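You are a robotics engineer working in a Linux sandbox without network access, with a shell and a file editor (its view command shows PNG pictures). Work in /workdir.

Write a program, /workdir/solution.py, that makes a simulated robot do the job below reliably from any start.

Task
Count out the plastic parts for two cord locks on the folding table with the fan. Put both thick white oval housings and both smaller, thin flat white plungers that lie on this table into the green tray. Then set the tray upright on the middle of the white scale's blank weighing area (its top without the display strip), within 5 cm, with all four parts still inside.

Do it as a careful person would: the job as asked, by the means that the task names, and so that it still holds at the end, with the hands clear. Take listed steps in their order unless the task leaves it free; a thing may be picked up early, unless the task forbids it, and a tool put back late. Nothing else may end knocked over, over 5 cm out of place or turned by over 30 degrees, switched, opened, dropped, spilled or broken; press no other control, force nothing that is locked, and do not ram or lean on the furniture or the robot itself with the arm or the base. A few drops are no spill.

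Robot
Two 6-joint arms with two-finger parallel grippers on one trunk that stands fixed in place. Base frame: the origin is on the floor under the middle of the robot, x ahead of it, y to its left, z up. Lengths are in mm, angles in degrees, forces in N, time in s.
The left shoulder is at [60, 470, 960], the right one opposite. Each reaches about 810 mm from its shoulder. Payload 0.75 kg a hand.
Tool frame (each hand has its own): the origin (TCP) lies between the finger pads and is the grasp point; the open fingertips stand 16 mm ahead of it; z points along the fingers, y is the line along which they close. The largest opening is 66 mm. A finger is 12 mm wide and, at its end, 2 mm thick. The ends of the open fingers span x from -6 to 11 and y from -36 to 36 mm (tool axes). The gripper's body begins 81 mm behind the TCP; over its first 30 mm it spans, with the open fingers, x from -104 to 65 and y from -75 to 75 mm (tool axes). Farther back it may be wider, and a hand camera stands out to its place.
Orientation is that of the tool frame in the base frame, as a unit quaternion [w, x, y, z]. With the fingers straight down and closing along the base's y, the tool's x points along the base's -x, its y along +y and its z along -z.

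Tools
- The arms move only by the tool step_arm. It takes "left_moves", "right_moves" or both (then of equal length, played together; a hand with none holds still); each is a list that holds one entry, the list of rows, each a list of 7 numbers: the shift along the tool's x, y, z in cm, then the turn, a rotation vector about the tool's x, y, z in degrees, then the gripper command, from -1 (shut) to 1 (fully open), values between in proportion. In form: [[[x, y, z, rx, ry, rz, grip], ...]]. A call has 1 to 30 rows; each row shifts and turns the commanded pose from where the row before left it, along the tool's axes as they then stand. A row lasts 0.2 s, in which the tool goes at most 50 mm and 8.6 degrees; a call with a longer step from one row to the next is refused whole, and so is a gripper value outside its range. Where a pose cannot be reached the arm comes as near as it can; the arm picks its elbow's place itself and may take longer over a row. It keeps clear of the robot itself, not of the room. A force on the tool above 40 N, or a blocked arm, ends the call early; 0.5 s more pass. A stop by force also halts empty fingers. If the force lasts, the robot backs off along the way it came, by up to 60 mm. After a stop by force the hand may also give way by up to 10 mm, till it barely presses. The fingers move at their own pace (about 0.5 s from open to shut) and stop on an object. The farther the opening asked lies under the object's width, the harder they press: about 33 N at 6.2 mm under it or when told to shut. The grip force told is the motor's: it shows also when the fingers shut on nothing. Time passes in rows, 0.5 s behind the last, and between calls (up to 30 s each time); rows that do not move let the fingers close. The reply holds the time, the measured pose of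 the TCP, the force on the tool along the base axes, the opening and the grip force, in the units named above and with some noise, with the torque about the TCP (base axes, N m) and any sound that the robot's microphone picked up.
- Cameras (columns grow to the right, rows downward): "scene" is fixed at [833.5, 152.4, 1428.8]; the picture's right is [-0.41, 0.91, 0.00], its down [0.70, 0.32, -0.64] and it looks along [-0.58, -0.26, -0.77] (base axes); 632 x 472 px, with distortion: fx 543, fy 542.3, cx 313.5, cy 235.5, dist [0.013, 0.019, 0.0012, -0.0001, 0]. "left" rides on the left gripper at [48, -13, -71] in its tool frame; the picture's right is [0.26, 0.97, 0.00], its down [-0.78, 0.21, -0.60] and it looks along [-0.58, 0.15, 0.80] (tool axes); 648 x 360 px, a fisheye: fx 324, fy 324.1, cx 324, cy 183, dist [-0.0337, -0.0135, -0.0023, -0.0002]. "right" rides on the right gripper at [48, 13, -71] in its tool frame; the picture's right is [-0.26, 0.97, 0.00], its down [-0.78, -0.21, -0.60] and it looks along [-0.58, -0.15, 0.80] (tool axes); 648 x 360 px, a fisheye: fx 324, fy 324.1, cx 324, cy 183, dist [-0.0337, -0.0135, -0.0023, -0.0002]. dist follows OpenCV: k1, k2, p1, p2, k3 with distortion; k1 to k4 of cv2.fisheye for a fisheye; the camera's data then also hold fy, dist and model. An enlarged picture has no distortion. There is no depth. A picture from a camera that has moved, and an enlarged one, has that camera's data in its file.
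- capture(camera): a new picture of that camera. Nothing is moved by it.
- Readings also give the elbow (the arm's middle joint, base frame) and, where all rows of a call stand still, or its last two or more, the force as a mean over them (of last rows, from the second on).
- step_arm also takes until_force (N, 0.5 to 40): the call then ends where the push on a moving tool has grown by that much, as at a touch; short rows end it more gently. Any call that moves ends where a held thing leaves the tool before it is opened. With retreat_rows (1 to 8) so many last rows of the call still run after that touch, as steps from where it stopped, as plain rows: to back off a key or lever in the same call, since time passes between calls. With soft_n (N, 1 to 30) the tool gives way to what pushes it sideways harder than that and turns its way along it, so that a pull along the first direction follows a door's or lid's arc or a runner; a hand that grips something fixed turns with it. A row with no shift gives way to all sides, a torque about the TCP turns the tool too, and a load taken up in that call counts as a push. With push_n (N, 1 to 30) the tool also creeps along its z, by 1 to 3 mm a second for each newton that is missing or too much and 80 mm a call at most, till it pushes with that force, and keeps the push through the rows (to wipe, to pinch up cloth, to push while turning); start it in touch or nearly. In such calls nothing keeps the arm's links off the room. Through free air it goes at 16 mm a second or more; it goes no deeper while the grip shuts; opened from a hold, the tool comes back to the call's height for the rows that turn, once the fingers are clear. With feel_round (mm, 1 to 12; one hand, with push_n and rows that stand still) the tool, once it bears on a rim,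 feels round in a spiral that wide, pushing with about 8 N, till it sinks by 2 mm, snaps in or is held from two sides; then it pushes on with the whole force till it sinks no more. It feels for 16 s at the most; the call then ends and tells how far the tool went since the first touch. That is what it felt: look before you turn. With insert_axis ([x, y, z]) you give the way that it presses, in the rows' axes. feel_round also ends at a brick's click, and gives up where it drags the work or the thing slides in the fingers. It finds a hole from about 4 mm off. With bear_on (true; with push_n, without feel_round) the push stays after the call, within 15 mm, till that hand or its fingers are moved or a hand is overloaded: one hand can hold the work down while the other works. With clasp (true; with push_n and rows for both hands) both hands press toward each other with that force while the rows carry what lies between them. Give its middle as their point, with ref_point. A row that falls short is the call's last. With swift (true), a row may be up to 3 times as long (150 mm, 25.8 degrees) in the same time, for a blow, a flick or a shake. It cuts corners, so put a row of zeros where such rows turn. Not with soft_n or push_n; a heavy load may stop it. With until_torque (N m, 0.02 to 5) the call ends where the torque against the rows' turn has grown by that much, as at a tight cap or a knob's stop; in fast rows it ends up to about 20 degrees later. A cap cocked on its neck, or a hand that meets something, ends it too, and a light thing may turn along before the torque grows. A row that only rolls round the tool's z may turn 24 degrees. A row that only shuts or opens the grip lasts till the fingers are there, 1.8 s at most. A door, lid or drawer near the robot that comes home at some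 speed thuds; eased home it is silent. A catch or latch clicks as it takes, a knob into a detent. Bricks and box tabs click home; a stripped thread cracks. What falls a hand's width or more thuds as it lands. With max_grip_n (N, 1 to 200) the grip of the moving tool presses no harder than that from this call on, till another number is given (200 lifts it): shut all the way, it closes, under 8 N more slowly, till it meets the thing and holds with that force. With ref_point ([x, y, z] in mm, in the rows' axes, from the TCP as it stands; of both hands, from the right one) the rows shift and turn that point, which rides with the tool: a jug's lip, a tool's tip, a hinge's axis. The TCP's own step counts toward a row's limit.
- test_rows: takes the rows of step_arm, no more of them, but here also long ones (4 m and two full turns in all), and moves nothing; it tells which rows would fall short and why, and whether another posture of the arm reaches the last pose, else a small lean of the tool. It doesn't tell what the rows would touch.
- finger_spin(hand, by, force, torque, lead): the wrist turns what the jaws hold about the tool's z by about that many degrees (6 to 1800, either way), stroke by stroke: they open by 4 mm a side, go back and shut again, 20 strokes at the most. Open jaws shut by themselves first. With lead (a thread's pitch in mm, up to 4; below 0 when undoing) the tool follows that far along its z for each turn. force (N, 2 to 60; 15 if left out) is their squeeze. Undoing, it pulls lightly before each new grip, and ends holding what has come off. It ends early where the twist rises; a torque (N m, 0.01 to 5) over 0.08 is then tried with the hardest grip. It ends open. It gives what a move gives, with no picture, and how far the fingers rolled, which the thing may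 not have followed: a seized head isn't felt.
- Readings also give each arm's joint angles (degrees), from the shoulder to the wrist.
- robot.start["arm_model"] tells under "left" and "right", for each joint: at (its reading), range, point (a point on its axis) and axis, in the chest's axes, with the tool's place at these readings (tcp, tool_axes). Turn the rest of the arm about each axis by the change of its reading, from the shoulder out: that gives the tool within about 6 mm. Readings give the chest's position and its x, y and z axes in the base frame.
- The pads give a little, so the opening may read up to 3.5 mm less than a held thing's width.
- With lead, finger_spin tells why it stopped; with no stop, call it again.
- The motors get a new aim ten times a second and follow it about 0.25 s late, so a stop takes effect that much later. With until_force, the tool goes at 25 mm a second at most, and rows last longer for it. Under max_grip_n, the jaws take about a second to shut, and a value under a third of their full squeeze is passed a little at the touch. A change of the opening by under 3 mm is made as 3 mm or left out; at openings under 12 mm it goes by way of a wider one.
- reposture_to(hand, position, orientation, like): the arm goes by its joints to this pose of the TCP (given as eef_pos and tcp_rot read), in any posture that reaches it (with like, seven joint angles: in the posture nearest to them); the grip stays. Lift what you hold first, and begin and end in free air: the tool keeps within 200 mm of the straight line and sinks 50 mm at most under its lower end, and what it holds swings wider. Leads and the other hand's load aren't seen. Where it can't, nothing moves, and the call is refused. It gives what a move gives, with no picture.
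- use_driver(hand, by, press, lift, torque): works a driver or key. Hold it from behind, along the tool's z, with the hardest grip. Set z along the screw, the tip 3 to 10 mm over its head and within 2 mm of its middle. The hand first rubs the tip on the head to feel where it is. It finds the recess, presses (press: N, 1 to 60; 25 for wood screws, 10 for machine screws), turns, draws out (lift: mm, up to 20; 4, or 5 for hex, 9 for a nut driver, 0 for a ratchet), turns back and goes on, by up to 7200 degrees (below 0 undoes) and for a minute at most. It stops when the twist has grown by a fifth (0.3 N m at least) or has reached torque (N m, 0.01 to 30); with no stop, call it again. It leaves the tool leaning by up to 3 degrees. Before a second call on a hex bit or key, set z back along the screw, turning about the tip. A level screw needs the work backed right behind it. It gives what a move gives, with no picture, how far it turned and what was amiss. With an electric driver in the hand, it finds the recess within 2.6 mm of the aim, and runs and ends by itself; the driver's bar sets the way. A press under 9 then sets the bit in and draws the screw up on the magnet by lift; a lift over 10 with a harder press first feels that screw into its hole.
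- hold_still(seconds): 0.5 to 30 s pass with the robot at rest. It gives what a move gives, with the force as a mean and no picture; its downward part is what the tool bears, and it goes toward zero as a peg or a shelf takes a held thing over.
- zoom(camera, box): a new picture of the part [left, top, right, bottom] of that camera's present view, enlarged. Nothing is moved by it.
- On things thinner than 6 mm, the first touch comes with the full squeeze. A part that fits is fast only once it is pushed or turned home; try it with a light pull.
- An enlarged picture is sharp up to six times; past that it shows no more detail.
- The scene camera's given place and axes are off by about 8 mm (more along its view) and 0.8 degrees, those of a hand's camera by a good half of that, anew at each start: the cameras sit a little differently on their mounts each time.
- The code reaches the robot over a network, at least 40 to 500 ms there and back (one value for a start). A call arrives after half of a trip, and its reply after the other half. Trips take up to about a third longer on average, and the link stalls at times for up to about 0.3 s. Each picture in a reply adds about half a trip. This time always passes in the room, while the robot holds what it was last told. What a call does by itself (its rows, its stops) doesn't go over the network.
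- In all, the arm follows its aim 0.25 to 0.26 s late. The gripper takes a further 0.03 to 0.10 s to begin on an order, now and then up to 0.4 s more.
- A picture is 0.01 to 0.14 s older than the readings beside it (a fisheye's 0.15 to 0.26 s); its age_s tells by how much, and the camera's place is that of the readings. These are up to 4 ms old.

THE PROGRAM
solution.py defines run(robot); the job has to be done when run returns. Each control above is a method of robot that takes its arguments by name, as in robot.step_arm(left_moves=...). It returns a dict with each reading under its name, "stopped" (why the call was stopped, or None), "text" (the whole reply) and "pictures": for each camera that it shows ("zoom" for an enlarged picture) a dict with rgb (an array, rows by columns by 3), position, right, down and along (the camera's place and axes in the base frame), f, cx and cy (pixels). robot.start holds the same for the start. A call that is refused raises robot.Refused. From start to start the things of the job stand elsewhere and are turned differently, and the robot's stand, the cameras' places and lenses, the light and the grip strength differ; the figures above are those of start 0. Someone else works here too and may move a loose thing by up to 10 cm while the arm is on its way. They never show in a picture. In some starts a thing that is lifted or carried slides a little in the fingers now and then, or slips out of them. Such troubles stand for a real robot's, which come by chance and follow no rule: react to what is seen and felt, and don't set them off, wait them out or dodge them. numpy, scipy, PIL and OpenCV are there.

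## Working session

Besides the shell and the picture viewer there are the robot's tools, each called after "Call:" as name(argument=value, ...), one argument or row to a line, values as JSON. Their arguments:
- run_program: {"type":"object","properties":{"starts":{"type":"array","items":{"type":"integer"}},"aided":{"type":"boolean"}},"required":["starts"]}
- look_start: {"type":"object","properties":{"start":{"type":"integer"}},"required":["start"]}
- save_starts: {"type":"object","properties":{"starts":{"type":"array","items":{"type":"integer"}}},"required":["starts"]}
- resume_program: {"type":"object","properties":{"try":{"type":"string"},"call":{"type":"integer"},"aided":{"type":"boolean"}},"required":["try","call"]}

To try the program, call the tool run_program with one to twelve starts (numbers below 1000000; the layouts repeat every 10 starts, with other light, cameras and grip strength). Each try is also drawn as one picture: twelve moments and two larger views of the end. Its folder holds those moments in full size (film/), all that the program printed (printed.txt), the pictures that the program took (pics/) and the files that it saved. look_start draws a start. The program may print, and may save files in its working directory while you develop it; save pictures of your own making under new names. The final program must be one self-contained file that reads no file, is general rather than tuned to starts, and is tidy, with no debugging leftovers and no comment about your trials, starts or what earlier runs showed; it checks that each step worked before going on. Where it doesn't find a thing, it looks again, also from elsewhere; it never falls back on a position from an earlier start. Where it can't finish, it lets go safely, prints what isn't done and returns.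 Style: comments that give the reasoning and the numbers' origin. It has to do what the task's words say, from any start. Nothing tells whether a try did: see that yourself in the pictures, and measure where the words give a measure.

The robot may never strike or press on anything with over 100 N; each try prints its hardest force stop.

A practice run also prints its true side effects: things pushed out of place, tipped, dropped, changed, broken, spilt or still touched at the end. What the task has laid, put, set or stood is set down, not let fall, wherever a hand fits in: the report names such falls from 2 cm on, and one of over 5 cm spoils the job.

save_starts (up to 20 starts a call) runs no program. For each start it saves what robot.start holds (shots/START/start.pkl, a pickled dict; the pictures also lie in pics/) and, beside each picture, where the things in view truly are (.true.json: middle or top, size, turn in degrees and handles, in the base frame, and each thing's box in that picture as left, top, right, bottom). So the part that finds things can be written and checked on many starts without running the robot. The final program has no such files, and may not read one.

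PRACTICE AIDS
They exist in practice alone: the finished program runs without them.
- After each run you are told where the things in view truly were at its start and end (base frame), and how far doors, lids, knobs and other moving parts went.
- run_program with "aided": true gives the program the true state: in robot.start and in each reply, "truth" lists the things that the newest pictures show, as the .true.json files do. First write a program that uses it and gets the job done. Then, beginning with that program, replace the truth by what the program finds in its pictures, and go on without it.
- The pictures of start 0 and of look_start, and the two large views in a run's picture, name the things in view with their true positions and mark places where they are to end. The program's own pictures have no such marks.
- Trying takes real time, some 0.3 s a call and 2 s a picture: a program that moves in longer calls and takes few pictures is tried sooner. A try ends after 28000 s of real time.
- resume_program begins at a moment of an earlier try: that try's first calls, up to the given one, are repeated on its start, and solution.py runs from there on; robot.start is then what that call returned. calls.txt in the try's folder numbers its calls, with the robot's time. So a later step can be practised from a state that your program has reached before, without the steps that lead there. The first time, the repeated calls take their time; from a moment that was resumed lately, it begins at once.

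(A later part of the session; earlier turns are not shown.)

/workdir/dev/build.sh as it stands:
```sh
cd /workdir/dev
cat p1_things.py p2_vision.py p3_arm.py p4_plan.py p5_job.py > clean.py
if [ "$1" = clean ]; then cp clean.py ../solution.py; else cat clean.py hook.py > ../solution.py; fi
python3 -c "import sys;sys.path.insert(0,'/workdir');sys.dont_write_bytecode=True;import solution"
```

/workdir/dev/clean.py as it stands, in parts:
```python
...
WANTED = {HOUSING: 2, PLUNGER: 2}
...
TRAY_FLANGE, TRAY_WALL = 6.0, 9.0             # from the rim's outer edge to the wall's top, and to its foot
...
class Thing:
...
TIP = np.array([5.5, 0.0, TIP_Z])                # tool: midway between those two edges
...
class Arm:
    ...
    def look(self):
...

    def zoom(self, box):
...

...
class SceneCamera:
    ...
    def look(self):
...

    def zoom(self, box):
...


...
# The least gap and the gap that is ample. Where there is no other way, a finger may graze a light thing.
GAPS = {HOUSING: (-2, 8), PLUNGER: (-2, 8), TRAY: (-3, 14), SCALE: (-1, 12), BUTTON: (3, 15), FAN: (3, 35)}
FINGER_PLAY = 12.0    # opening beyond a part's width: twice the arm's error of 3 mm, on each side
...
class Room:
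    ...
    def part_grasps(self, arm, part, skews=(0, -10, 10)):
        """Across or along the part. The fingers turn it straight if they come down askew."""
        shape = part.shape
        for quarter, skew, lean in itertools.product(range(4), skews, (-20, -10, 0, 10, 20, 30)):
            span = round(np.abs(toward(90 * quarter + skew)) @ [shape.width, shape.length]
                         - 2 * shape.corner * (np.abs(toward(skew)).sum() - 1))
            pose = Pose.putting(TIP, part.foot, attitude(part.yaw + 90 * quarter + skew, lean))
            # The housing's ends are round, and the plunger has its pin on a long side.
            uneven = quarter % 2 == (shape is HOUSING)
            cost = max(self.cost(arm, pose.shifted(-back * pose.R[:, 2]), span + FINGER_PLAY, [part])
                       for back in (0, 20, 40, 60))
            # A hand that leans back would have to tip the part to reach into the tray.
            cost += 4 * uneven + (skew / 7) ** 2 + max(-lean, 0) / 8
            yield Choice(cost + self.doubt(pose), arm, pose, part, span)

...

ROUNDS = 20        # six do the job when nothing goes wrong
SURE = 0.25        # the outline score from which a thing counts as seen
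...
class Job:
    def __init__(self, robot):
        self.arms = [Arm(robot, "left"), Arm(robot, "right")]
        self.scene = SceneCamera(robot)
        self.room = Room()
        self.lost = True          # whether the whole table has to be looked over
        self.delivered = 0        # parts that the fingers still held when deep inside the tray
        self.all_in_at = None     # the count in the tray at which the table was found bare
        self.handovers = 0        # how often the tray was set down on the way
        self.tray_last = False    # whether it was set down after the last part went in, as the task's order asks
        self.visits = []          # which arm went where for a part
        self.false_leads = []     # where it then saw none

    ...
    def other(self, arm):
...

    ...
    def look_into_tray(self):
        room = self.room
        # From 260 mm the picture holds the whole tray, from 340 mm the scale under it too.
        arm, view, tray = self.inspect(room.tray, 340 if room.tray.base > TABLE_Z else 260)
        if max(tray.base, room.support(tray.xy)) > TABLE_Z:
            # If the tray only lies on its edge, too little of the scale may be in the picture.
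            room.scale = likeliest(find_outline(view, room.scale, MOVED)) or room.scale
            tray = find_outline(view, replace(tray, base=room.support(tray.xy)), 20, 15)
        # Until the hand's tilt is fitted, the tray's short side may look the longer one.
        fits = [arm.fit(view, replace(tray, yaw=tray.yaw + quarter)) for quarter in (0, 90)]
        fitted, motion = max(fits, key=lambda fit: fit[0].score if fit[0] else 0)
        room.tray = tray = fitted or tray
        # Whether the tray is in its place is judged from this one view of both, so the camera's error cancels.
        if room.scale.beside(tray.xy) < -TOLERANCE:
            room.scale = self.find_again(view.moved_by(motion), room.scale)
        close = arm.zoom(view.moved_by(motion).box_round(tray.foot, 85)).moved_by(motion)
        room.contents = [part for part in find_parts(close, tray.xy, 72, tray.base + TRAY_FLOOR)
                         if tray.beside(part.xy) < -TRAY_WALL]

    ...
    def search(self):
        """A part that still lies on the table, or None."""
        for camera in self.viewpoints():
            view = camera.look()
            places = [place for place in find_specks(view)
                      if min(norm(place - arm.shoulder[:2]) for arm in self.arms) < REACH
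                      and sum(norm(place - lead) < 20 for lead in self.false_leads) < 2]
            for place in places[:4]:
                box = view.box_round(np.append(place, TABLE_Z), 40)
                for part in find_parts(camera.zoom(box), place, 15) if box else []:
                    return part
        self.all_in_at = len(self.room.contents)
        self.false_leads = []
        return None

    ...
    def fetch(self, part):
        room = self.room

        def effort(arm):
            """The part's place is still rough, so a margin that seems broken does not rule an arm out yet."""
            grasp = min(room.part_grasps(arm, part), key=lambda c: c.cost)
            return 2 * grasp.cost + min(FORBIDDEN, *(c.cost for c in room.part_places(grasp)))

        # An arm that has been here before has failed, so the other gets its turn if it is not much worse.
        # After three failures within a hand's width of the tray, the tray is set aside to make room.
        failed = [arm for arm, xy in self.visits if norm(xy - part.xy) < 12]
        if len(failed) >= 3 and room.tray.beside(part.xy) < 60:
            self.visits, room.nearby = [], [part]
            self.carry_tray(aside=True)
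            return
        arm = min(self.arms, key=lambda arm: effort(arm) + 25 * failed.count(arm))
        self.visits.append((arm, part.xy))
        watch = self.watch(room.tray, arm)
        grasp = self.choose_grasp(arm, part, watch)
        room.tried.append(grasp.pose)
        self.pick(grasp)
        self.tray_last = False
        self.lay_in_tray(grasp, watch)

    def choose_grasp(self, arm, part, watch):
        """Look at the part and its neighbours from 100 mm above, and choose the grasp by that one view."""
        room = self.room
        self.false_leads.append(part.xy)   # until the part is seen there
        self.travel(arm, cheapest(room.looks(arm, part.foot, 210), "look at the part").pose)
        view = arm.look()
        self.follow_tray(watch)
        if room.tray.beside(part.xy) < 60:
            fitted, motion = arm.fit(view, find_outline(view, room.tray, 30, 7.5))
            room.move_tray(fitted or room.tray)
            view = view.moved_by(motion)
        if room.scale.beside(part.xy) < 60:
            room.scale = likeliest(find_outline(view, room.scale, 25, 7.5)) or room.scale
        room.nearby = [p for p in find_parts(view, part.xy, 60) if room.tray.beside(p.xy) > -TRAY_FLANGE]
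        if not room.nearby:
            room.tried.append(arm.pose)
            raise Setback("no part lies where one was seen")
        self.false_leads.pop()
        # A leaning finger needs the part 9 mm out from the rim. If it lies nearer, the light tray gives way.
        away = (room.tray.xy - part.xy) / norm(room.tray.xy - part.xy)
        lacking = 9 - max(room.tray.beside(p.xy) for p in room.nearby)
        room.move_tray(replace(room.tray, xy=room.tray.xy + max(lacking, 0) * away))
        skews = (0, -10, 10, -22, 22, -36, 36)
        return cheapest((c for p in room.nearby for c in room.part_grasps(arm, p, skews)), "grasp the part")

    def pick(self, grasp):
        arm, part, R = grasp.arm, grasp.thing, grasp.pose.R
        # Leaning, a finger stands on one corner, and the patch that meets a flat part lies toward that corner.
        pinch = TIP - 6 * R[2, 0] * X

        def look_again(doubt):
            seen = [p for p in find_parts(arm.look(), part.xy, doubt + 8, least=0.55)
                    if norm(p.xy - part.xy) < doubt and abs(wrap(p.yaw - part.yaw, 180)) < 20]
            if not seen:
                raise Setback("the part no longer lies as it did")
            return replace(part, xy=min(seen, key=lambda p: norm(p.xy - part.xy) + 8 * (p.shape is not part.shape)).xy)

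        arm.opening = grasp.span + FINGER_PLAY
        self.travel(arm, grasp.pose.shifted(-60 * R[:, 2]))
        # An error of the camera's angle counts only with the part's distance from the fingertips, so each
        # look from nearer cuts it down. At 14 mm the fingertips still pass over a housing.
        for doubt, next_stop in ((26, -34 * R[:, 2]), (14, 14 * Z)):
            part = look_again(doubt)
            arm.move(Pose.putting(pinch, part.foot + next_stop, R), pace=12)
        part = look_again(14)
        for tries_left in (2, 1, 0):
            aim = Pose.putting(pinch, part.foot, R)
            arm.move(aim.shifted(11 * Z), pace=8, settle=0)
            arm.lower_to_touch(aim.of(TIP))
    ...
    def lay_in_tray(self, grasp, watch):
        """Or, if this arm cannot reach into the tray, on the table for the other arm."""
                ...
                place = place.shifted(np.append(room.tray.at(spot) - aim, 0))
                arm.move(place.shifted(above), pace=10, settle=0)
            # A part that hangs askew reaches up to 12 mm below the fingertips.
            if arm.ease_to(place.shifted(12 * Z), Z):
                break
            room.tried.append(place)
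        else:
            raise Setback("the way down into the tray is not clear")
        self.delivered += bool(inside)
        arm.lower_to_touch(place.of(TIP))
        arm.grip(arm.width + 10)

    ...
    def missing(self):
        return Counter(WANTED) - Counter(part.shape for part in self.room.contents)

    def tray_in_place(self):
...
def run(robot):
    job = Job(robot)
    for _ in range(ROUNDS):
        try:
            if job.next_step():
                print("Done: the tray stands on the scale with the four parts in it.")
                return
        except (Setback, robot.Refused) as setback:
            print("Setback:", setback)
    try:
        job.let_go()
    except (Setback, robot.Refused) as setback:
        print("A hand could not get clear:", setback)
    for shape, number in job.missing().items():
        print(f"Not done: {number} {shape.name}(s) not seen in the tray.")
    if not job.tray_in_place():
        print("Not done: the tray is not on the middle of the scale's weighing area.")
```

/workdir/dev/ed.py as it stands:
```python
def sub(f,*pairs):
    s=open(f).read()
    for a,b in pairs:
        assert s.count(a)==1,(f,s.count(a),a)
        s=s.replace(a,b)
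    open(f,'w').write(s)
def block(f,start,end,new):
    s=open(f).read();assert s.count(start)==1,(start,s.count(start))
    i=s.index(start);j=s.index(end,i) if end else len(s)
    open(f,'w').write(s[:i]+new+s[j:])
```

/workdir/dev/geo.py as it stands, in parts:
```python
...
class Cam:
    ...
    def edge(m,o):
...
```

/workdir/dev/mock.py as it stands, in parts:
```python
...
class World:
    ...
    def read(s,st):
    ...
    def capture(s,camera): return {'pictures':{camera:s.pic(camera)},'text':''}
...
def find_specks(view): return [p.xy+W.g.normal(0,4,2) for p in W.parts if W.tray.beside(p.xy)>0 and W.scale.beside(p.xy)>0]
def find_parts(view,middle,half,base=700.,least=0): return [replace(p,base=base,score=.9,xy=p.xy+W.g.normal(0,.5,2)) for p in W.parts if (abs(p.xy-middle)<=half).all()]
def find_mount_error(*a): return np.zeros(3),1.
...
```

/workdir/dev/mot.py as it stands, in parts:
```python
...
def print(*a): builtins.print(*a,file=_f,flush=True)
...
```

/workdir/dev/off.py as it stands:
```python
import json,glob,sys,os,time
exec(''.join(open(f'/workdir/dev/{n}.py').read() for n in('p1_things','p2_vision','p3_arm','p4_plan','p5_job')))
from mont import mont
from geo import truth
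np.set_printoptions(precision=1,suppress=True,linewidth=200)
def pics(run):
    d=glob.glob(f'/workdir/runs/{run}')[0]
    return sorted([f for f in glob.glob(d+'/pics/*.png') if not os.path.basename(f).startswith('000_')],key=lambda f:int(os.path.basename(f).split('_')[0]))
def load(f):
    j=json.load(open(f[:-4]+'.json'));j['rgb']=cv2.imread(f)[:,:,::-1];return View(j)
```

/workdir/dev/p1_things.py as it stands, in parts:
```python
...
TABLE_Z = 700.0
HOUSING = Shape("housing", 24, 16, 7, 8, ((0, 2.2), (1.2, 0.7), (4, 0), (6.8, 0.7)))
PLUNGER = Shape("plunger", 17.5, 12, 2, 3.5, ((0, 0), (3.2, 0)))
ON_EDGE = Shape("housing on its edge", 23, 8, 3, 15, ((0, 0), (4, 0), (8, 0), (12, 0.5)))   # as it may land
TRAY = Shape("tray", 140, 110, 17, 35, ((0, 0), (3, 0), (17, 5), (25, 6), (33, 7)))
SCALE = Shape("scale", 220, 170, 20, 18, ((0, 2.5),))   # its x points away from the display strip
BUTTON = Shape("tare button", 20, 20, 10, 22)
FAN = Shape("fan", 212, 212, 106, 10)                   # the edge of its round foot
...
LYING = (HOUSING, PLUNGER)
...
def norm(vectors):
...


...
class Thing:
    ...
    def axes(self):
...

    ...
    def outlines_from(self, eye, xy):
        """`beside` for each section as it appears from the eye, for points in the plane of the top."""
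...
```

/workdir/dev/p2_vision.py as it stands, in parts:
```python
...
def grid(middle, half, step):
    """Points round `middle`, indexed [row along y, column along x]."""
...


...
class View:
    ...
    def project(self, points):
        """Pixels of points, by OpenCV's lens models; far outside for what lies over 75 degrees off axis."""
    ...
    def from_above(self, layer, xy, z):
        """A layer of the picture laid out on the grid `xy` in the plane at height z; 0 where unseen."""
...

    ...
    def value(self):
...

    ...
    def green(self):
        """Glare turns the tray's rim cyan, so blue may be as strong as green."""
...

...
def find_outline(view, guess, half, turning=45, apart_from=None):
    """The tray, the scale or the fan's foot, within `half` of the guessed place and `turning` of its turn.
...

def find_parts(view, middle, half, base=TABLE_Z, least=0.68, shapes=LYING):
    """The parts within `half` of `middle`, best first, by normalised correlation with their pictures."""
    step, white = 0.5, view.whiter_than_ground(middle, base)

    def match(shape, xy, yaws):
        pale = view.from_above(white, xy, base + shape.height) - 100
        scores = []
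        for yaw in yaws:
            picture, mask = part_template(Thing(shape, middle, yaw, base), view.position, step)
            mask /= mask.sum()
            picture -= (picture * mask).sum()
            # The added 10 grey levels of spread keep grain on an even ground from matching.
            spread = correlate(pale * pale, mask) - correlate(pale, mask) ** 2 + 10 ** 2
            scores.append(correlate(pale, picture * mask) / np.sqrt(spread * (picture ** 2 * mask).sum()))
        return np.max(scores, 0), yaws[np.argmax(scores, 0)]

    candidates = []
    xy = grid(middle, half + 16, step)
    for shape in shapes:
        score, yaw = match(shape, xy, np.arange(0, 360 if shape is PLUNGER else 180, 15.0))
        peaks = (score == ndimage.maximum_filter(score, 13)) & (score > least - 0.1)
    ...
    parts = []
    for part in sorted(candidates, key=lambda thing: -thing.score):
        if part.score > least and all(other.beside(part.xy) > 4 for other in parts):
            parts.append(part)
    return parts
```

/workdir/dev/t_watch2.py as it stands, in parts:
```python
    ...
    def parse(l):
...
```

View /tmp/m.png

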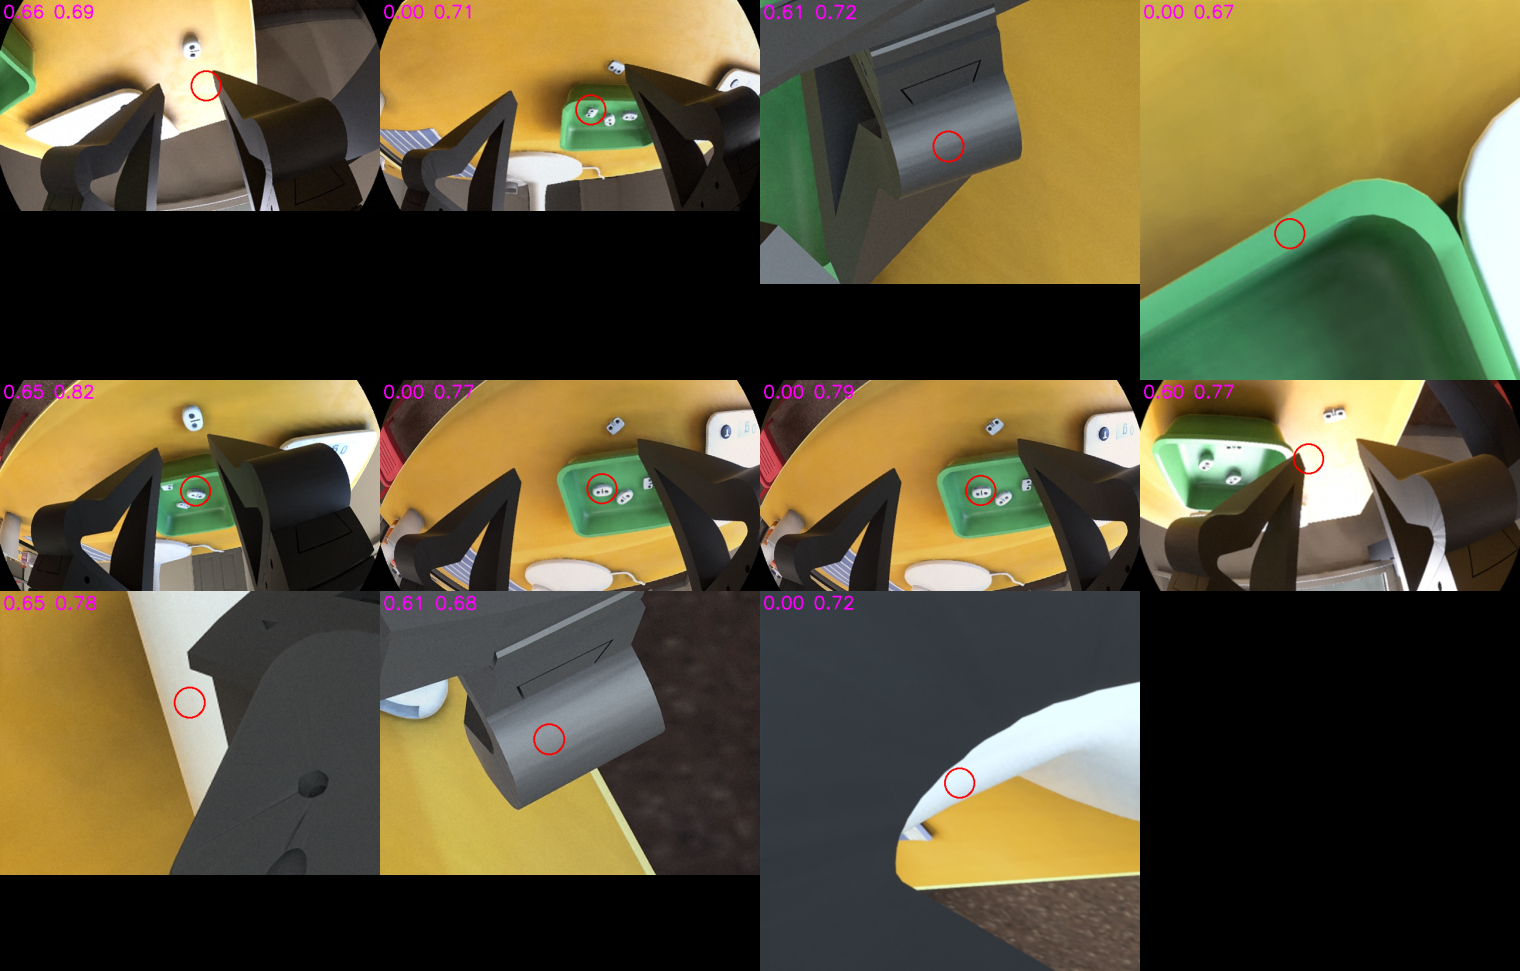

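```bash
cd /workdir/dev && python3 - <<'E'
from ed import *
sub('p2_vision.py',
('''    candidates = []
    xy = grid(middle, half + 16, step)
''','''    def stands_free(part):
        """On its edge a housing shows no holes, so any pale streak matches it; only it has table all round."""
        around = grid(part.xy, 40, 1)
        beside = part.outlines_from(view.position, around).min(0)
        return view.from_above(view.table, around, part.top)[(beside > 3) & (beside < 9)].mean() > 0.6

    candidates = []
    xy = grid(middle, half + 16, step)
'''),
('''        if part.score > least and all(other.beside(part.xy) > 4 for other in parts):
''','''        if (part.score > least and all(other.beside(part.xy) > 4 for other in parts)
                and (part.shape in LYING or stands_free(part))):
'''),
('def find_parts(view, middle, half, base=TABLE_Z, least=0.68, shapes=LYING):','def find_parts(view, shapes, middle, half, base=TABLE_Z, least=0.68):'))
sub('p4_plan.py',
('GAPS = {HOUSING: (-2, 8), PLUNGER: (-2, 8), TRAY: (-3, 14), SCALE: (-1, 12), BUTTON: (3, 15), FAN: (3, 35)}',
 'GAPS = {HOUSING: (-2, 8), PLUNGER: (-2, 8), ON_EDGE: (-2, 8),\n        TRAY: (-3, 14), SCALE: (-1, 12), BUTTON: (3, 15), FAN: (3, 35)}'),
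('uneven = quarter % 2 == (shape is HOUSING)','uneven = quarter % 2 != (shape is PLUNGER)'))
sub('p5_job.py',
('''        self.delivered = 0 ''','''        self.shapes = LYING       # how a part may look on the table
        self.delivered = 0 '''),
('find_parts(close, tray.xy, 72,','find_parts(close, LYING, tray.xy, 72,'),
('find_parts(camera.zoom(box), place, 15)','find_parts(camera.zoom(box), self.shapes, place, 15)'),
('find_parts(view, part.xy, 60)','find_parts(view, self.shapes, part.xy, 60)'),
('''        pinch = TIP - 6 * R[2, 0] * X
''','''        pinch = TIP - 6 * R[2, 0] * X
        shapes = LYING if part.shape in LYING else [ON_EDGE]
'''),
('find_parts(arm.look(), part.xy, doubt + 8','find_parts(arm.look(), shapes, part.xy, doubt + 8'),
('At 14 mm the fingertips still pass over a housing.','At 14 mm the fingertips still pass over a lying housing.'),
('''            print("Setback:", setback)
''','''            print("Setback:", setback)
            # The parts lie flat at first, but one that slips or is knocked may land on its edge.
            job.shapes = (*LYING, ON_EDGE)
'''),
('ROUNDS = 20 ','ROUNDS = 24 '))
sub('p1_things.py',('   # as it may land',''))
sub('mock.py',('def find_parts(view,middle,half,','def find_parts(view,shapes,middle,half,'))
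E
cat > t_edge.py <<'E'
from off import *
import pickle
F=[f for f in pics('034_start401') if 340<int(os.path.basename(f).split('_')[0])<883]
P=np.array([300.,-180,706]);ALL=(*LYING,ON_EDGE)
for f in F:
    v=load(f);uv=v.project(P);h,w=v.value.shape
    if not(20<uv[0]<w-20 and 20<uv[1]<h-20): continue
    d=norm(v.position-P)
    if 'zoom' not in f and d>260: continue
    r=find_parts(v,ALL,P[:2],15 if 'zoom' in f else 60) if d>170 else find_parts(v,[ON_EDGE],P[:2],24,least=.55)
    print(os.path.basename(f),'d%.0f'%d,*['%s %.2f(%.0f,%.0f y%.0f)'%(p.shape.name[-4:],p.score,*p.xy,p.yaw) for p in r])
print('false:')
for f,a,b in pickle.load(open('/tmp/edge.pkl','rb')):
    if a<=.68 and b>.6:
        v=load(f);h,w=v.value.shape
        ray=v.axes@(np.r_[(np.array([w,h])/2-v.centre)/v.focal,1] if 'zoom' in f else np.array([0,-.1,1]));P=v.position+ray*(704-v.position[2])/ray[2]
        r=find_parts(v,[ON_EDGE],P[:2],15 if 'zoom' in f else 40,least=.55)
        if r: print(f,r[0].score)
E
python3 t_edge.py; sh build.sh clean; awk 'length>120' clean.py; python3 mock.py 0 10 0
```

```text
346_zoom.png d614 edge 0.70(302,-176 y-4) sing 0.68(304,-188 y173)
350_right.png d200 edge 0.86(299,-182 y-2)
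361_zoom.png d614 edge 0.70(302,-176 y-4) sing 0.68(304,-188 y171)
365_right.png d202 edge 0.89(300,-178 y-2)
435_zoom.png d451
453_zoom.png d618 edge 0.70(304,-176 y-6)
457_right.png d198 edge 0.85(298,-182 y-2)
468_zoom.png d619 edge 0.70(304,-176 y-6)
470_zoom.png d619 edge 0.70(304,-176 y-4) sing 0.69(305,-188 y171)
488_zoom.png d307 edge 0.84(296,-174 y-2)
497_zoom.png d312 edge 0.78(300,-178 y-2)
523_zoom.png d451 edge 0.74(304,-174 y2)
528_right.png d196 edge 0.83(294,-182 y-4)
593_zoom.png d451
612_zoom.png d619 edge 0.70(303,-176 y-4) sing 0.68(304,-187 y171)
616_right.png d203 edge 0.86(303,-178 y-4)
627_zoom.png d619 edge 0.71(304,-176 y-4) sing 0.68(304,-188 y171)
631_right.png d204 edge 0.81(308,-182 y-4)
634_right.png d142 edge 0.82(298,-181 y-2)
636_right.png d125 edge 0.79(296,-183 y-4)
638_right.png d107 edge 0.73(296,-184 y-4)
650_zoom.png d619 edge 0.70(304,-178 y-4) sing 0.68(305,-188 y171)
670_zoom.png d307 edge 0.82(297,-174 y-2)
680_zoom.png d312 edge 0.76(300,-178 y-2)
707_zoom.png d452 edge 0.73(304,-174 y2)
712_right.png d200 edge 0.84(302,-181 y-4)
843_zoom.png d452
860_zoom.png d619 edge 0.71(304,-177 y-4) sing 0.68(305,-188 y171)
864_right.png d205 edge 0.82(307,-182 y-2)
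867_right.png d144 edge 0.84(299,-180 y-2)
869_right.png d123 edge 0.80(298,-182 y-2)
871_right.png d104 edge 0.77(298,-183 y-2)
882_right.png d92 edge 0.74(297,-185 y-2)
false:
/workdir/runs/021_start307/pics/212_right.png 0.6065055495818841
/workdir/runs/033_start301/pics/280_right.png 0.6195962878287389
10 of 10 {'fan': 33, 'beaker': 37, 'bottle': 99, 'bench': 19, 'hand': 80}
```

```bash
cd /workdir/dev && sh build.sh
```

```text
(no output)
```

Call:
run_program(
  starts=[401],
  aided=true,
)

```text
start 401: the program ran to its end; ended at 473 s after 382 calls; force stops 0; side effects: none; picture: runs/035_start401/film.png
truly, at the start (base frame, mm): cord lock housing middle [269.0, 103.0, 704.0], turned -44.0 degrees; pass tray top [401.0, -37.0, 704.0], turned -2.0 degrees; cord lock plunger middle [354.0, -261.0, 702.0], turned 69.0 degrees; cord lock housing middle [366.0, -358.0, 704.0], turned 97.0 degrees; cord lock plunger middle [329.0, -210.0, 702.0], turned 76.0 degrees; green parts tray middle [401.0, -37.0, 717.0], turned -2.0 degrees; kitchen scale pan top [488.0, 140.0, 718.0], turned -90.0 degrees; kitchen scale tare button middle [384.0, 85.0, 719.0], slid to -0.0 (shut 0.0, open 2.0); desk fan vanes middle [696.0, -256.0, 965.0], turned to -0.0 degrees (shut 0.0, open 180.0); kitchen scale middle [470.0, 140.0, 709.0], turned -90.0 degrees; beaker of tea middle [400.0, -500.0, 753.0], turned -90.0 degrees; desk fan middle [689.0, -215.0, 899.0], turned 10.0 degrees; spray bottle trigger middle [406.0, -614.0, 925.0], turned to -0.0 degrees (shut 0.0, open 20.0); desk fan speed dial middle [701.0, -284.0, 747.0], turned to 0.0 degrees (shut 0.0, open 120.0); folding table middle [550.0, -251.0, 350.0], turned -84.0 degrees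; spray bottle middle [410.0, -650.0, 835.0], turned -84.0 degrees
truly, at the end (base frame, mm): cord lock housing middle [495.0, 130.0, 726.0], turned -57.0 degrees; pass tray top [494.0, 143.0, 722.0], turned -2.0 degrees; cord lock plunger middle [522.0, 157.0, 724.0], turned 142.0 degrees; cord lock housing middle [467.0, 140.0, 726.0], turned -98.0 degrees; cord lock plunger middle [471.0, 165.0, 724.0], turned 178.0 degrees; green parts tray middle [494.0, 143.0, 735.0], turned -2.0 degrees; kitchen scale pan top [488.0, 140.0, 718.0], turned -90.0 degrees; beaker of tea middle [400.0, -500.0, 753.0], turned -90.0 degrees; kitchen scale tare button middle [384.0, 85.0, 719.0], slid to -0.0 (shut 0.0, open 2.0); kitchen scale middle [470.0, 140.0, 709.0], turned -90.0 degrees; spray bottle trigger middle [406.0, -614.0, 925.0], turned to -0.0 degrees (shut 0.0, open 20.0); spray bottle middle [410.0, -650.0, 835.0], turned -84.0 degrees; desk fan vanes middle [696.0, -256.0, 965.0], turned to 0.0 degrees (shut 0.0, open 180.0); folding table middle [550.0, -251.0, 350.0], turned -84.0 degrees; desk fan middle [689.0, -215.0, 899.0], turned 10.0 degrees
truly, parts that move: kitchen scale tare button slides from 0 (shut) to 2 (open) mm: -0 at the start, -0 to -0 on the way, -0 at the end; desk fan vanes turns from 0 (shut) to 180 (open) degrees: -0 at the start, -0 to -0 on the way, 0 at the end; spray bottle trigger turns from 0 (shut) to 20 (open) degrees: -0 at the start, -0 to -0 on the way, -0 at the end; desk fan speed dial turns from 0 (shut) to 120 (open) degrees: 0 at the start, 0 to 0 on the way, 0 at the end
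Setback: stopped in row 1 (right hand): the held thing left the tool; the commanded pose is now the measured one
Setback: stopped in row 1 (right hand): the held thing left the tool; the commanded pose is now the measured one
Done: the tray stands on the scale with the four parts in it.
calls 382 pics 132 sim 472 real 755 cpu 65
```

```bash
cd /workdir/dev; grep -c "on its edge" ../runs/035_start401/log.txt; sed -n 332,340p ../runs/034_start401/calls.txt
cat >> ../solution.py <<'E'

# ======== dev: fill in what a resumed start lacks
_run4=run
def run(robot):
    for c in('left','right'): robot.start.setdefault('pictures',{})[c]=robot.capture(camera=c)['pictures'][c]
    robot.start.setdefault('arm_model',{k:{'point':[0,[60,y,0]]} for k,y in(('left',470),('right',-470))})
    _run4(robot)
E
```

```text
0
332 396.2 s capture
333 396.5 s capture
334 401.2 s step_arm
335 401.5 s capture
336 401.8 s capture
337 406.4 s step_arm
338 406.6 s capture
339 407.5 s zoom
340 408.8 s capture
```

Call:
resume_program(
  try="034_start401",
  call=338,
  aided=true,
)

```text
start 401: the program ran to its end; ended at 2746 s after 1633 calls; force stops 0; side effects: none; picture: runs/036_start401/film.png
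truly, at the start (base frame, mm): cord lock housing middle [269.0, 103.0, 704.0], turned -44.0 degrees; pass tray top [401.0, -37.0, 704.0], turned -2.0 degrees; cord lock plunger middle [354.0, -261.0, 702.0], turned 69.0 degrees; cord lock housing middle [366.0, -358.0, 704.0], turned 97.0 degrees; cord lock plunger middle [329.0, -210.0, 702.0], turned 76.0 degrees; green parts tray middle [401.0, -37.0, 717.0], turned -2.0 degrees; kitchen scale pan top [488.0, 140.0, 718.0], turned -90.0 degrees; kitchen scale tare button middle [384.0, 85.0, 719.0], slid to -0.0 (shut 0.0, open 2.0); desk fan vanes middle [696.0, -256.0, 965.0], turned to -0.0 degrees (shut 0.0, open 180.0); kitchen scale middle [470.0, 140.0, 709.0], turned -90.0 degrees; beaker of tea middle [400.0, -500.0, 753.0], turned -90.0 degrees; desk fan middle [689.0, -215.0, 899.0], turned 10.0 degrees; spray bottle trigger middle [406.0, -614.0, 925.0], turned to -0.0 degrees (shut 0.0, open 20.0); desk fan speed dial middle [701.0, -284.0, 747.0], turned to 0.0 degrees (shut 0.0, open 120.0); folding table middle [550.0, -251.0, 350.0], turned -84.0 degrees; spray bottle middle [410.0, -650.0, 835.0], turned -84.0 degrees
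truly, at the end (base frame, mm): cord lock housing middle [390.0, -44.0, 708.0], turned -54.0 degrees; pass tray top [384.0, -28.0, 704.0], turned -2.0 degrees; cord lock plunger middle [415.0, -15.0, 706.0], turned 142.0 degrees; cord lock housing middle [359.0, -36.0, 712.0], turned -91.0 degrees; cord lock plunger middle [361.0, -9.0, 706.0], turned 180.0 degrees; green parts tray middle [384.0, -28.0, 717.0], turned -2.0 degrees; kitchen scale pan top [488.0, 140.0, 718.0], turned -90.0 degrees; kitchen scale middle [470.0, 140.0, 709.0], turned -90.0 degrees; kitchen scale tare button middle [384.0, 85.0, 719.0], slid to -0.0 (shut 0.0, open 2.0); beaker of tea middle [400.0, -500.0, 753.0], turned -90.0 degrees; spray bottle trigger middle [406.0, -614.0, 925.0], turned to -0.0 degrees (shut 0.0, open 20.0); desk fan middle [689.0, -215.0, 899.0], turned 10.0 degrees; spray bottle middle [410.0, -650.0, 835.0], turned -84.0 degrees; folding table middle [550.0, -251.0, 350.0], turned -84.0 degrees; desk fan vanes middle [696.0, -256.0, 965.0], turned to 0.0 degrees (shut 0.0, open 180.0)
truly, parts that move: kitchen scale tare button slides from 0 (shut) to 2 (open) mm: -0 at the start, -0 to -0 on the way, -0 at the end; desk fan vanes turns from 0 (shut) to 180 (open) degrees: -0 at the start, -0 to -0 on the way, 0 at the end; spray bottle trigger turns from 0 (shut) to 20 (open) degrees: -0 at the start, -0 to -0 on the way, -0 at the end; desk fan speed dial turns from 0 (shut) to 120 (open) degrees: 0 at the start, 0 to 0 on the way, 0 at the end
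Setback: no part lies where one was seen
Setback: no part lies where one was seen
Setback: no part lies where one was seen
Setback: a part is nowhere to be seen
Setback: a part is nowhere to be seen
Setback: no part lies where one was seen
Setback: no part lies where one was seen
Setback: a part is nowhere to be seen
Setback: no part lies where one was seen
Setback: a part is nowhere to be seen
Setback: a part is nowhere to be seen
Setback: no part lies where one was seen
Setback: a part is nowhere to be seen
Setback: no part lies where one was seen
Setback: a part is nowhere to be seen
Setback: no part lies where one was seen
Setback: a part is nowhere to be seen
Setback: no part lies where one was seen
Setback: a part is nowhere to be seen
Setback: a part is nowhere to be seen
Setback: a part is nowhere to be seen
Setback: a part is nowhere to be seen
Setback: no part lies where one was seen
Not done: 1 housing(s) not seen in the tray.
Not done: the tray is not on the middle of the scale's weighing area.
calls 1631 pics 1121 sim 2745 real 3014 cpu 526
```

```bash
cd /workdir/runs/036_start401; grep ">> fetch\|>> pick\|grip \|SETB" log.txt | cut -c1-150 | head -40; grep -n "find_parts.*b3" log.txt | cut -c1-200 | head -8
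```

```text
>> fetch  housing(294,-191 y4 b0 s0.72 err[-5 -1]) call 79 t=525
!! SETBACK no part lies where one was seen
>> fetch  housing on its edge(301,-178 y-2 b0 s0.70) call 96 t=539
>> pick  C(0.6 right P([ 294.8 -182.6  700. ] h-4 t0) 8  st377) call 101 t=551
   grip right 0 -> 6.5 P([ 291.9 -179.8  699.9] h-4 t1)
   grip right 16 -> 16.0 P([360.9 -31.3 703.4] h85 t1)
>> fetch  housing(621,104 y45 b0 s0.69 err[231 148]) call 208 t=682
!! SETBACK no part lies where one was seen
>> fetch  housing(621,104 y45 b0 s0.69 err[231 148]) call 273 t=778
!! SETBACK no part lies where one was seen
!! SETBACK a part is nowhere to be seen
!! SETBACK a part is nowhere to be seen
>> fetch  housing(621,105 y47 b0 s0.69 err[231 149]) call 472 t=1068
!! SETBACK no part lies where one was seen
>> fetch  housing(621,103 y45 b0 s0.69 err[231 147]) call 536 t=1163
!! SETBACK no part lies where one was seen
!! SETBACK a part is nowhere to be seen
>> fetch  housing(620,104 y45 b0 s0.70 err[230 148]) call 669 t=1359
!! SETBACK no part lies where one was seen
!! SETBACK a part is nowhere to be seen
!! SETBACK a part is nowhere to be seen
>> fetch  plunger(626,107 y231 b0 s0.68 err[236 151]!TYPE) call 879 t=1655
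!! SETBACK no part lies where one was seen
!! SETBACK a part is nowhere to be seen
>> fetch  housing(621,104 y45 b0 s0.69 err[231 148]) call 1008 t=1845
!! SETBACK no part lies where one was seen
!! SETBACK a part is nowhere to be seen
>> fetch  housing(621,104 y45 b0 s0.69 err[231 148]) call 1140 t=2040
!! SETBACK no part lies where one was seen
!! SETBACK a part is nowhere to be seen
>> fetch  housing(621,105 y45 b0 s0.68 err[231 149]) call 1273 t=2232
!! SETBACK no part lies where one was seen
!! SETBACK a part is nowhere to be seen
!! SETBACK a part is nowhere to be seen
!! SETBACK a part is nowhere to be seen
!! SETBACK a part is nowhere to be seen
>> fetch  housing(621,103 y45 b0 s0.69 err[231 147]) call 1625 t=2733
!! SETBACK no part lies where one was seen
55:   find_parts pic10 -> [plunger(419,-13 y319 b3 s0.93 err[ 0 -2]) plunger(367,-5 y-4 b3 s0.91 err[2 1]) housing(393,-40 y124 b3 s0.91 err[-2  1])]
135:   find_parts pic61 -> [plunger(419,-13 y319 b3 s0.93 err[ 0 -2]) plunger(366,-6 y-4 b3 s0.91 err[1 0]) housing(393,-40 y124 b3 s0.90 err[-2  1])]
191:   find_parts pic83 -> [plunger(415,-16 y319 b3 s0.93 err[ 0 -1]) plunger(362,-8 y-4 b3 s0.91 err[1 1]) housing(389,-43 y124 b3 s0.90 err[-1  1])]
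267:   find_parts pic129 -> [plunger(414,-16 y319 b3 s0.92 err[-1 -1]) plunger(361,-8 y-2 b3 s0.91 err[0 1]) housing(388,-43 y124 b3 s0.89 err[-2  1])]
343:   find_parts pic175 -> [plunger(415,-16 y319 b3 s0.93 err[ 0 -1]) plunger(362,-8 y-4 b3 s0.92 err[1 1]) housing(389,-42 y124 b3 s0.90 err[-1  2])]
416:   find_parts pic221 -> [plunger(414,-16 y319 b3 s0.93 err[-1 -1]) plunger(362,-8 y-2 b3 s0.91 err[1 1]) housing(388,-43 y124 b3 s0.89 err[-2  1])]
493:   find_parts pic271 -> [plunger(415,-16 y319 b3 s0.93 err[ 0 -1]) plunger(362,-8 y-4 b3 s0.92 err[1 1]) housing(389,-43 y124 b3 s0.90 err[-1  1])]
565:   find_parts pic313 -> [plunger(415,-16 y319 b3 s0.92 err[ 0 -1]) plunger(362,-8 y-2 b3 s0.91 err[1 1]) housing(388,-43 y126 b3 s0.89 err[-2  1])]
```

```bash
cd /workdir/dev && python3 - <<'E'
from ed import *
sub('p2_vision.py',
('''so any pale streak matches it; only it has table all round."""''','''so any pale streak fits; it needs bare ground all round."""'''),
('''        return view.from_above(view.table, around, part.top)[''','''        ground = view.green if base > TABLE_Z else view.table
        return view.from_above(ground, around, part.top)['''))
sub('p5_job.py',
('find_parts(close, LYING, tray.xy, 72,','find_parts(close, self.shapes, tray.xy, 72,'),
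('# how a part may look on the table','# how a part may look'),
('# parts that the fingers still held when deep inside the tray',"# parts that the fingers have brought in over the tray's floor"),
('''        self.lay_in_tray(grasp, watch)
''','''        try:
            self.lay_in_tray(grasp, watch)
        finally:
            self.delivered += bool(room.tray.beside(arm.tip) < -TRAY_WALL)
'''),
('''        self.delivered += bool(inside)
''',''),
('''        return Counter(WANTED) - Counter(part.shape for part in self.room.contents)
''','''        seen = Counter(HOUSING if part.shape is ON_EDGE else part.shape for part in self.room.contents)
        return Counter(WANTED) - seen
'''),
('''                print("Done: the tray stands on the scale with the four parts in it.")
''','''                print("Done: the four parts were put into the tray, and it stands on the scale.")
                for shape, number in job.missing().items():
                    print(f"Not confirmed: {number} {shape.name}(s) cannot be made out in the tray.")
'''))
E
cat > t_edge3.py <<'E'
import os
os.environ['OMP_NUM_THREADS']='1';os.environ['OPENBLAS_NUM_THREADS']='1'
from off import *
cv2.setNumThreads(1)
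def one(f):
    v=load(f);h,w=v.value.shape
    if v.green.mean()<.25: return
    ray=v.axes@np.r_[(np.array([w,h])/2-v.centre)/v.focal,1]
    P=v.position+ray*(704-v.position[2])/ray[2];d=norm(P-v.position)
    if w/v.focal[0]*d<150: return
    base=718 if d>300 and P[1]>100 else 700
    t=find_outline(v,Thing(TRAY,P[:2],0,base),40,90)
    a,b=[[p for p in find_parts(v,s,t.xy,72,base+3) if t.beside(p.xy)<-9] for s in(LYING,(*LYING,ON_EDGE))]
    n=lambda L:''.join(sorted('E' if p.shape is ON_EDGE else p.shape.name[0] for p in L))
    return f,n(a),n(b),[round(p.score,2) for p in b if p.shape is ON_EDGE]
if __name__=='__main__':
    from multiprocessing import Pool
    F=[f for r in ['034_start40%d'%i for i in range(10)]+['033_start30%d'%i for i in (0,1,3,5,8,9)]+['021_start30%d'%i for i in (2,4,6,7)] for f in pics(r) if 'zoom' in f]+[f for f in pics('036_start401')[:140] if 'zoom' in f]
    R=[r for r in Pool(2).map(one,F,4) if r];print(len(R))
    for r in R:
        if r[1]!=r[2]: print(r)
E
time python3 t_edge3.py; sh build.sh clean; awk 'length>120' clean.py; python3 mock.py 0 10 1
```

```text
167
('/workdir/runs/034_start401/pics/917_zoom.png', 'hpp', 'Ehpp', [0.74])
('/workdir/runs/034_start401/pics/974_zoom.png', 'hpp', 'Ehpp', [0.87])
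('/workdir/runs/033_start303/pics/424_zoom.png', 'hpp', 'Ehpp', [0.7])
('/workdir/runs/033_start308/pics/502_zoom.png', 'hhpp', 'Ehpp', [0.71])
('/workdir/runs/036_start401/pics/538_zoom.png', 'hpp', 'Ehpp', [0.77])
('/workdir/runs/036_start401/pics/605_zoom.png', 'hpp', 'Ehpp', [0.76])
(4, 1) ok=True scale [420. 140.] tray [407. -51.] end calls 279 off 2 ['moved tray [483. -88.] at call 51', 'slip1'] {'slipped': 1} out[] {'fan': 3, 'bench': 8} 15s
9 of 10 {'fan': 3, 'beaker': 36, 'bottle': 99, 'bench': 8, 'hand': 71}
real	4m15.053s
user	8m13.680s
sys	0m5.916s
```

```bash
cd /workdir/dev; sh build.sh
cat >> ../solution.py <<'E'

# ======== dev: fill in what a resumed start lacks
_run4=run
def run(robot):
    for c in('left','right'): robot.start.setdefault('pictures',{})[c]=robot.capture(camera=c)['pictures'][c]
    robot.start.setdefault('arm_model',{k:{'point':[0,[60,y,0]]} for k,y in(('left',470),('right',-470))})
    _run4(robot)
E
diff bak33/clean.py clean.py
```

```text
45a46
> ON_EDGE = Shape("housing on its edge", 23, 8, 3, 15, ((0, 0), (4, 0), (8, 0), (12, 0.5)))
51a53
> LYING = (HOUSING, PLUNGER)
369c371
<     for side in (-0.5, 0.5):
---
>     for side in (-0.5, 0.5) if part.shape in LYING else ():
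375c377
< def find_parts(view, middle, half, base=TABLE_Z, least=0.68):
---
> def find_parts(view, shapes, middle, half, base=TABLE_Z, least=0.68):
390a393,399
>     def stands_free(part):
>         """On its edge a housing shows no holes, so any pale streak fits; it needs bare ground all round."""
>         around = grid(part.xy, 40, 1)
>         beside = part.outlines_from(view.position, around).min(0)
>         ground = view.green if base > TABLE_Z else view.table
>         return view.from_above(ground, around, part.top)[(beside > 3) & (beside < 9)].mean() > 0.6
> 
393,394c402,403
<     for shape, period in ((HOUSING, 180), (PLUNGER, 360)):
<         score, yaw = match(shape, xy, np.arange(0, period, 15.0))
---
>     for shape in shapes:
>         score, yaw = match(shape, xy, np.arange(0, 360 if shape is PLUNGER else 180, 15.0))
403c412,413
<         if part.score > least and all(other.beside(part.xy) > 4 for other in parts):
---
>         if (part.score > least and all(other.beside(part.xy) > 4 for other in parts)
>                 and (part.shape in LYING or stands_free(part))):
786c796,797
< GAPS = {HOUSING: (-2, 8), PLUNGER: (-2, 8), TRAY: (-3, 14), SCALE: (-1, 12), BUTTON: (3, 15), FAN: (3, 35)}
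---
> GAPS = {HOUSING: (-2, 8), PLUNGER: (-2, 8), ON_EDGE: (-2, 8),
>         TRAY: (-3, 14), SCALE: (-1, 12), BUTTON: (3, 15), FAN: (3, 35)}
930c941
<             uneven = quarter % 2 == (shape is HOUSING)
---
>             uneven = quarter % 2 != (shape is PLUNGER)
986c997
< ROUNDS = 20        # six do the job when nothing goes wrong
---
> ROUNDS = 24        # six do the job when nothing goes wrong
1036c1047,1048
<         self.delivered = 0        # parts that the fingers still held when deep inside the tray
---
>         self.shapes = LYING       # how a part may look
>         self.delivered = 0        # parts that the fingers have brought in over the tray's floor
1155c1167
<         room.contents = [part for part in find_parts(close, tray.xy, 72, tray.base + TRAY_FLOOR)
---
>         room.contents = [part for part in find_parts(close, self.shapes, tray.xy, 72, tray.base + TRAY_FLOOR)
1177c1189
<                 for part in find_parts(camera.zoom(box), place, 15) if box else []:
---
>                 for part in find_parts(camera.zoom(box), self.shapes, place, 15) if box else []:
1207c1219,1222
<         self.lay_in_tray(grasp, watch)
---
>         try:
>             self.lay_in_tray(grasp, watch)
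>         finally:
>             self.delivered += bool(room.tray.beside(arm.tip) < -TRAY_WALL)
1222c1237
<         room.nearby = [p for p in find_parts(view, part.xy, 60) if room.tray.beside(p.xy) > -TRAY_FLANGE]
---
>         room.nearby = [p for p in find_parts(view, self.shapes, part.xy, 60) if room.tray.beside(p.xy) > -TRAY_FLANGE]
1237a1253
>         shapes = LYING if part.shape in LYING else [ON_EDGE]
1240c1256
<             seen = [p for p in find_parts(arm.look(), part.xy, doubt + 8, least=0.55)
---
>             seen = [p for p in find_parts(arm.look(), shapes, part.xy, doubt + 8, least=0.55)
1249c1265
<         # look from nearer cuts it down. At 14 mm the fingertips still pass over a housing.
---
>         # look from nearer cuts it down. At 14 mm the fingertips still pass over a lying housing.
1306d1321
<         self.delivered += bool(inside)
1409c1424,1425
<         return Counter(WANTED) - Counter(part.shape for part in self.room.contents)
---
>         seen = Counter(HOUSING if part.shape is ON_EDGE else part.shape for part in self.room.contents)
>         return Counter(WANTED) - seen
1443c1459,1461
<                 print("Done: the tray stands on the scale with the four parts in it.")
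---
>                 print("Done: the four parts were put into the tray, and it stands on the scale.")
>                 for shape, number in job.missing().items():
>                     print(f"Not confirmed: {number} {shape.name}(s) cannot be made out in the tray.")
1446a1465,1466
>             # The parts lie flat at first, but one that slips or is knocked may land on its edge.
>             job.shapes = (*LYING, ON_EDGE)
```

Call:
resume_program(
  try="034_start401",
  call=338,
  aided=true,
)

```text
start 401: the program ran to its end; ended at 711 s after 217 calls; force stops 0; side effects: none; picture: runs/037_start401/film.png
truly, at the start (base frame, mm): cord lock housing middle [269.0, 103.0, 704.0], turned -44.0 degrees; pass tray top [401.0, -37.0, 704.0], turned -2.0 degrees; cord lock plunger middle [354.0, -261.0, 702.0], turned 69.0 degrees; cord lock housing middle [366.0, -358.0, 704.0], turned 97.0 degrees; cord lock plunger middle [329.0, -210.0, 702.0], turned 76.0 degrees; green parts tray middle [401.0, -37.0, 717.0], turned -2.0 degrees; kitchen scale pan top [488.0, 140.0, 718.0], turned -90.0 degrees; kitchen scale tare button middle [384.0, 85.0, 719.0], slid to -0.0 (shut 0.0, open 2.0); desk fan vanes middle [696.0, -256.0, 965.0], turned to -0.0 degrees (shut 0.0, open 180.0); kitchen scale middle [470.0, 140.0, 709.0], turned -90.0 degrees; beaker of tea middle [400.0, -500.0, 753.0], turned -90.0 degrees; desk fan middle [689.0, -215.0, 899.0], turned 10.0 degrees; spray bottle trigger middle [406.0, -614.0, 925.0], turned to -0.0 degrees (shut 0.0, open 20.0); desk fan speed dial middle [701.0, -284.0, 747.0], turned to 0.0 degrees (shut 0.0, open 120.0); folding table middle [550.0, -251.0, 350.0], turned -84.0 degrees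; spray bottle middle [410.0, -650.0, 835.0], turned -84.0 degrees
truly, at the end (base frame, mm): cord lock housing middle [502.0, 133.0, 726.0], turned -54.0 degrees; pass tray top [497.0, 148.0, 722.0], turned -2.0 degrees; cord lock plunger middle [527.0, 163.0, 724.0], turned 142.0 degrees; cord lock housing middle [472.0, 140.0, 730.0], turned -91.0 degrees; cord lock plunger middle [473.0, 167.0, 724.0], turned -180.0 degrees; green parts tray middle [497.0, 148.0, 735.0], turned -2.0 degrees; kitchen scale pan top [488.0, 140.0, 718.0], turned -90.0 degrees; beaker of tea middle [400.0, -500.0, 753.0], turned -90.0 degrees; kitchen scale tare button middle [384.0, 85.0, 719.0], slid to -0.0 (shut 0.0, open 2.0); spray bottle trigger middle [406.0, -614.0, 925.0], turned to -0.0 degrees (shut 0.0, open 20.0); kitchen scale middle [470.0, 140.0, 709.0], turned -90.0 degrees; spray bottle middle [410.0, -650.0, 835.0], turned -84.0 degrees; desk fan vanes middle [696.0, -256.0, 965.0], turned to 0.0 degrees (shut 0.0, open 180.0); folding table middle [550.0, -251.0, 350.0], turned -84.0 degrees; desk fan middle [689.0, -215.0, 899.0], turned 10.0 degrees
truly, parts that move: kitchen scale tare button slides from 0 (shut) to 2 (open) mm: -0 at the start, -0 to -0 on the way, -0 at the end; desk fan vanes turns from 0 (shut) to 180 (open) degrees: -0 at the start, -0 to -0 on the way, 0 at the end; spray bottle trigger turns from 0 (shut) to 20 (open) degrees: -0 at the start, -0 to -0 on the way, -0 at the end; desk fan speed dial turns from 0 (shut) to 120 (open) degrees: 0 at the start, 0 to 0 on the way, 0 at the end
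Setback: no part lies where one was seen
Done: the four parts were put into the tray, and it stands on the scale.
calls 215 pics 103 sim 711 real 370 cpu 60
```

```bash
cd /workdir/dev && cat build.sh && sh build.sh clean && cmp clean.py ../solution.py && echo same; grep -in "hook\|stress\|_log\|dev:" /workdir/solution.py; wc /workdir/solution.py; md5sum /workdir/solution.py; python3 -c "import ast;ast.parse(open('/workdir/solution.py').read());print('ok')"
```

```text
cd /workdir/dev
cat p1_things.py p2_vision.py p3_arm.py p4_plan.py p5_job.py > clean.py
if [ "$1" = clean ]; then cp clean.py ../solution.py; else cat clean.py hook.py > ../solution.py; fi
python3 -c "import sys;sys.path.insert(0,'/workdir');sys.dont_write_bytecode=True;import solution"
same
 1474  9701 75765 /workdir/solution.py
5326714ba93cfb7fa680034ed3a27a08  /workdir/solution.py
ok
```

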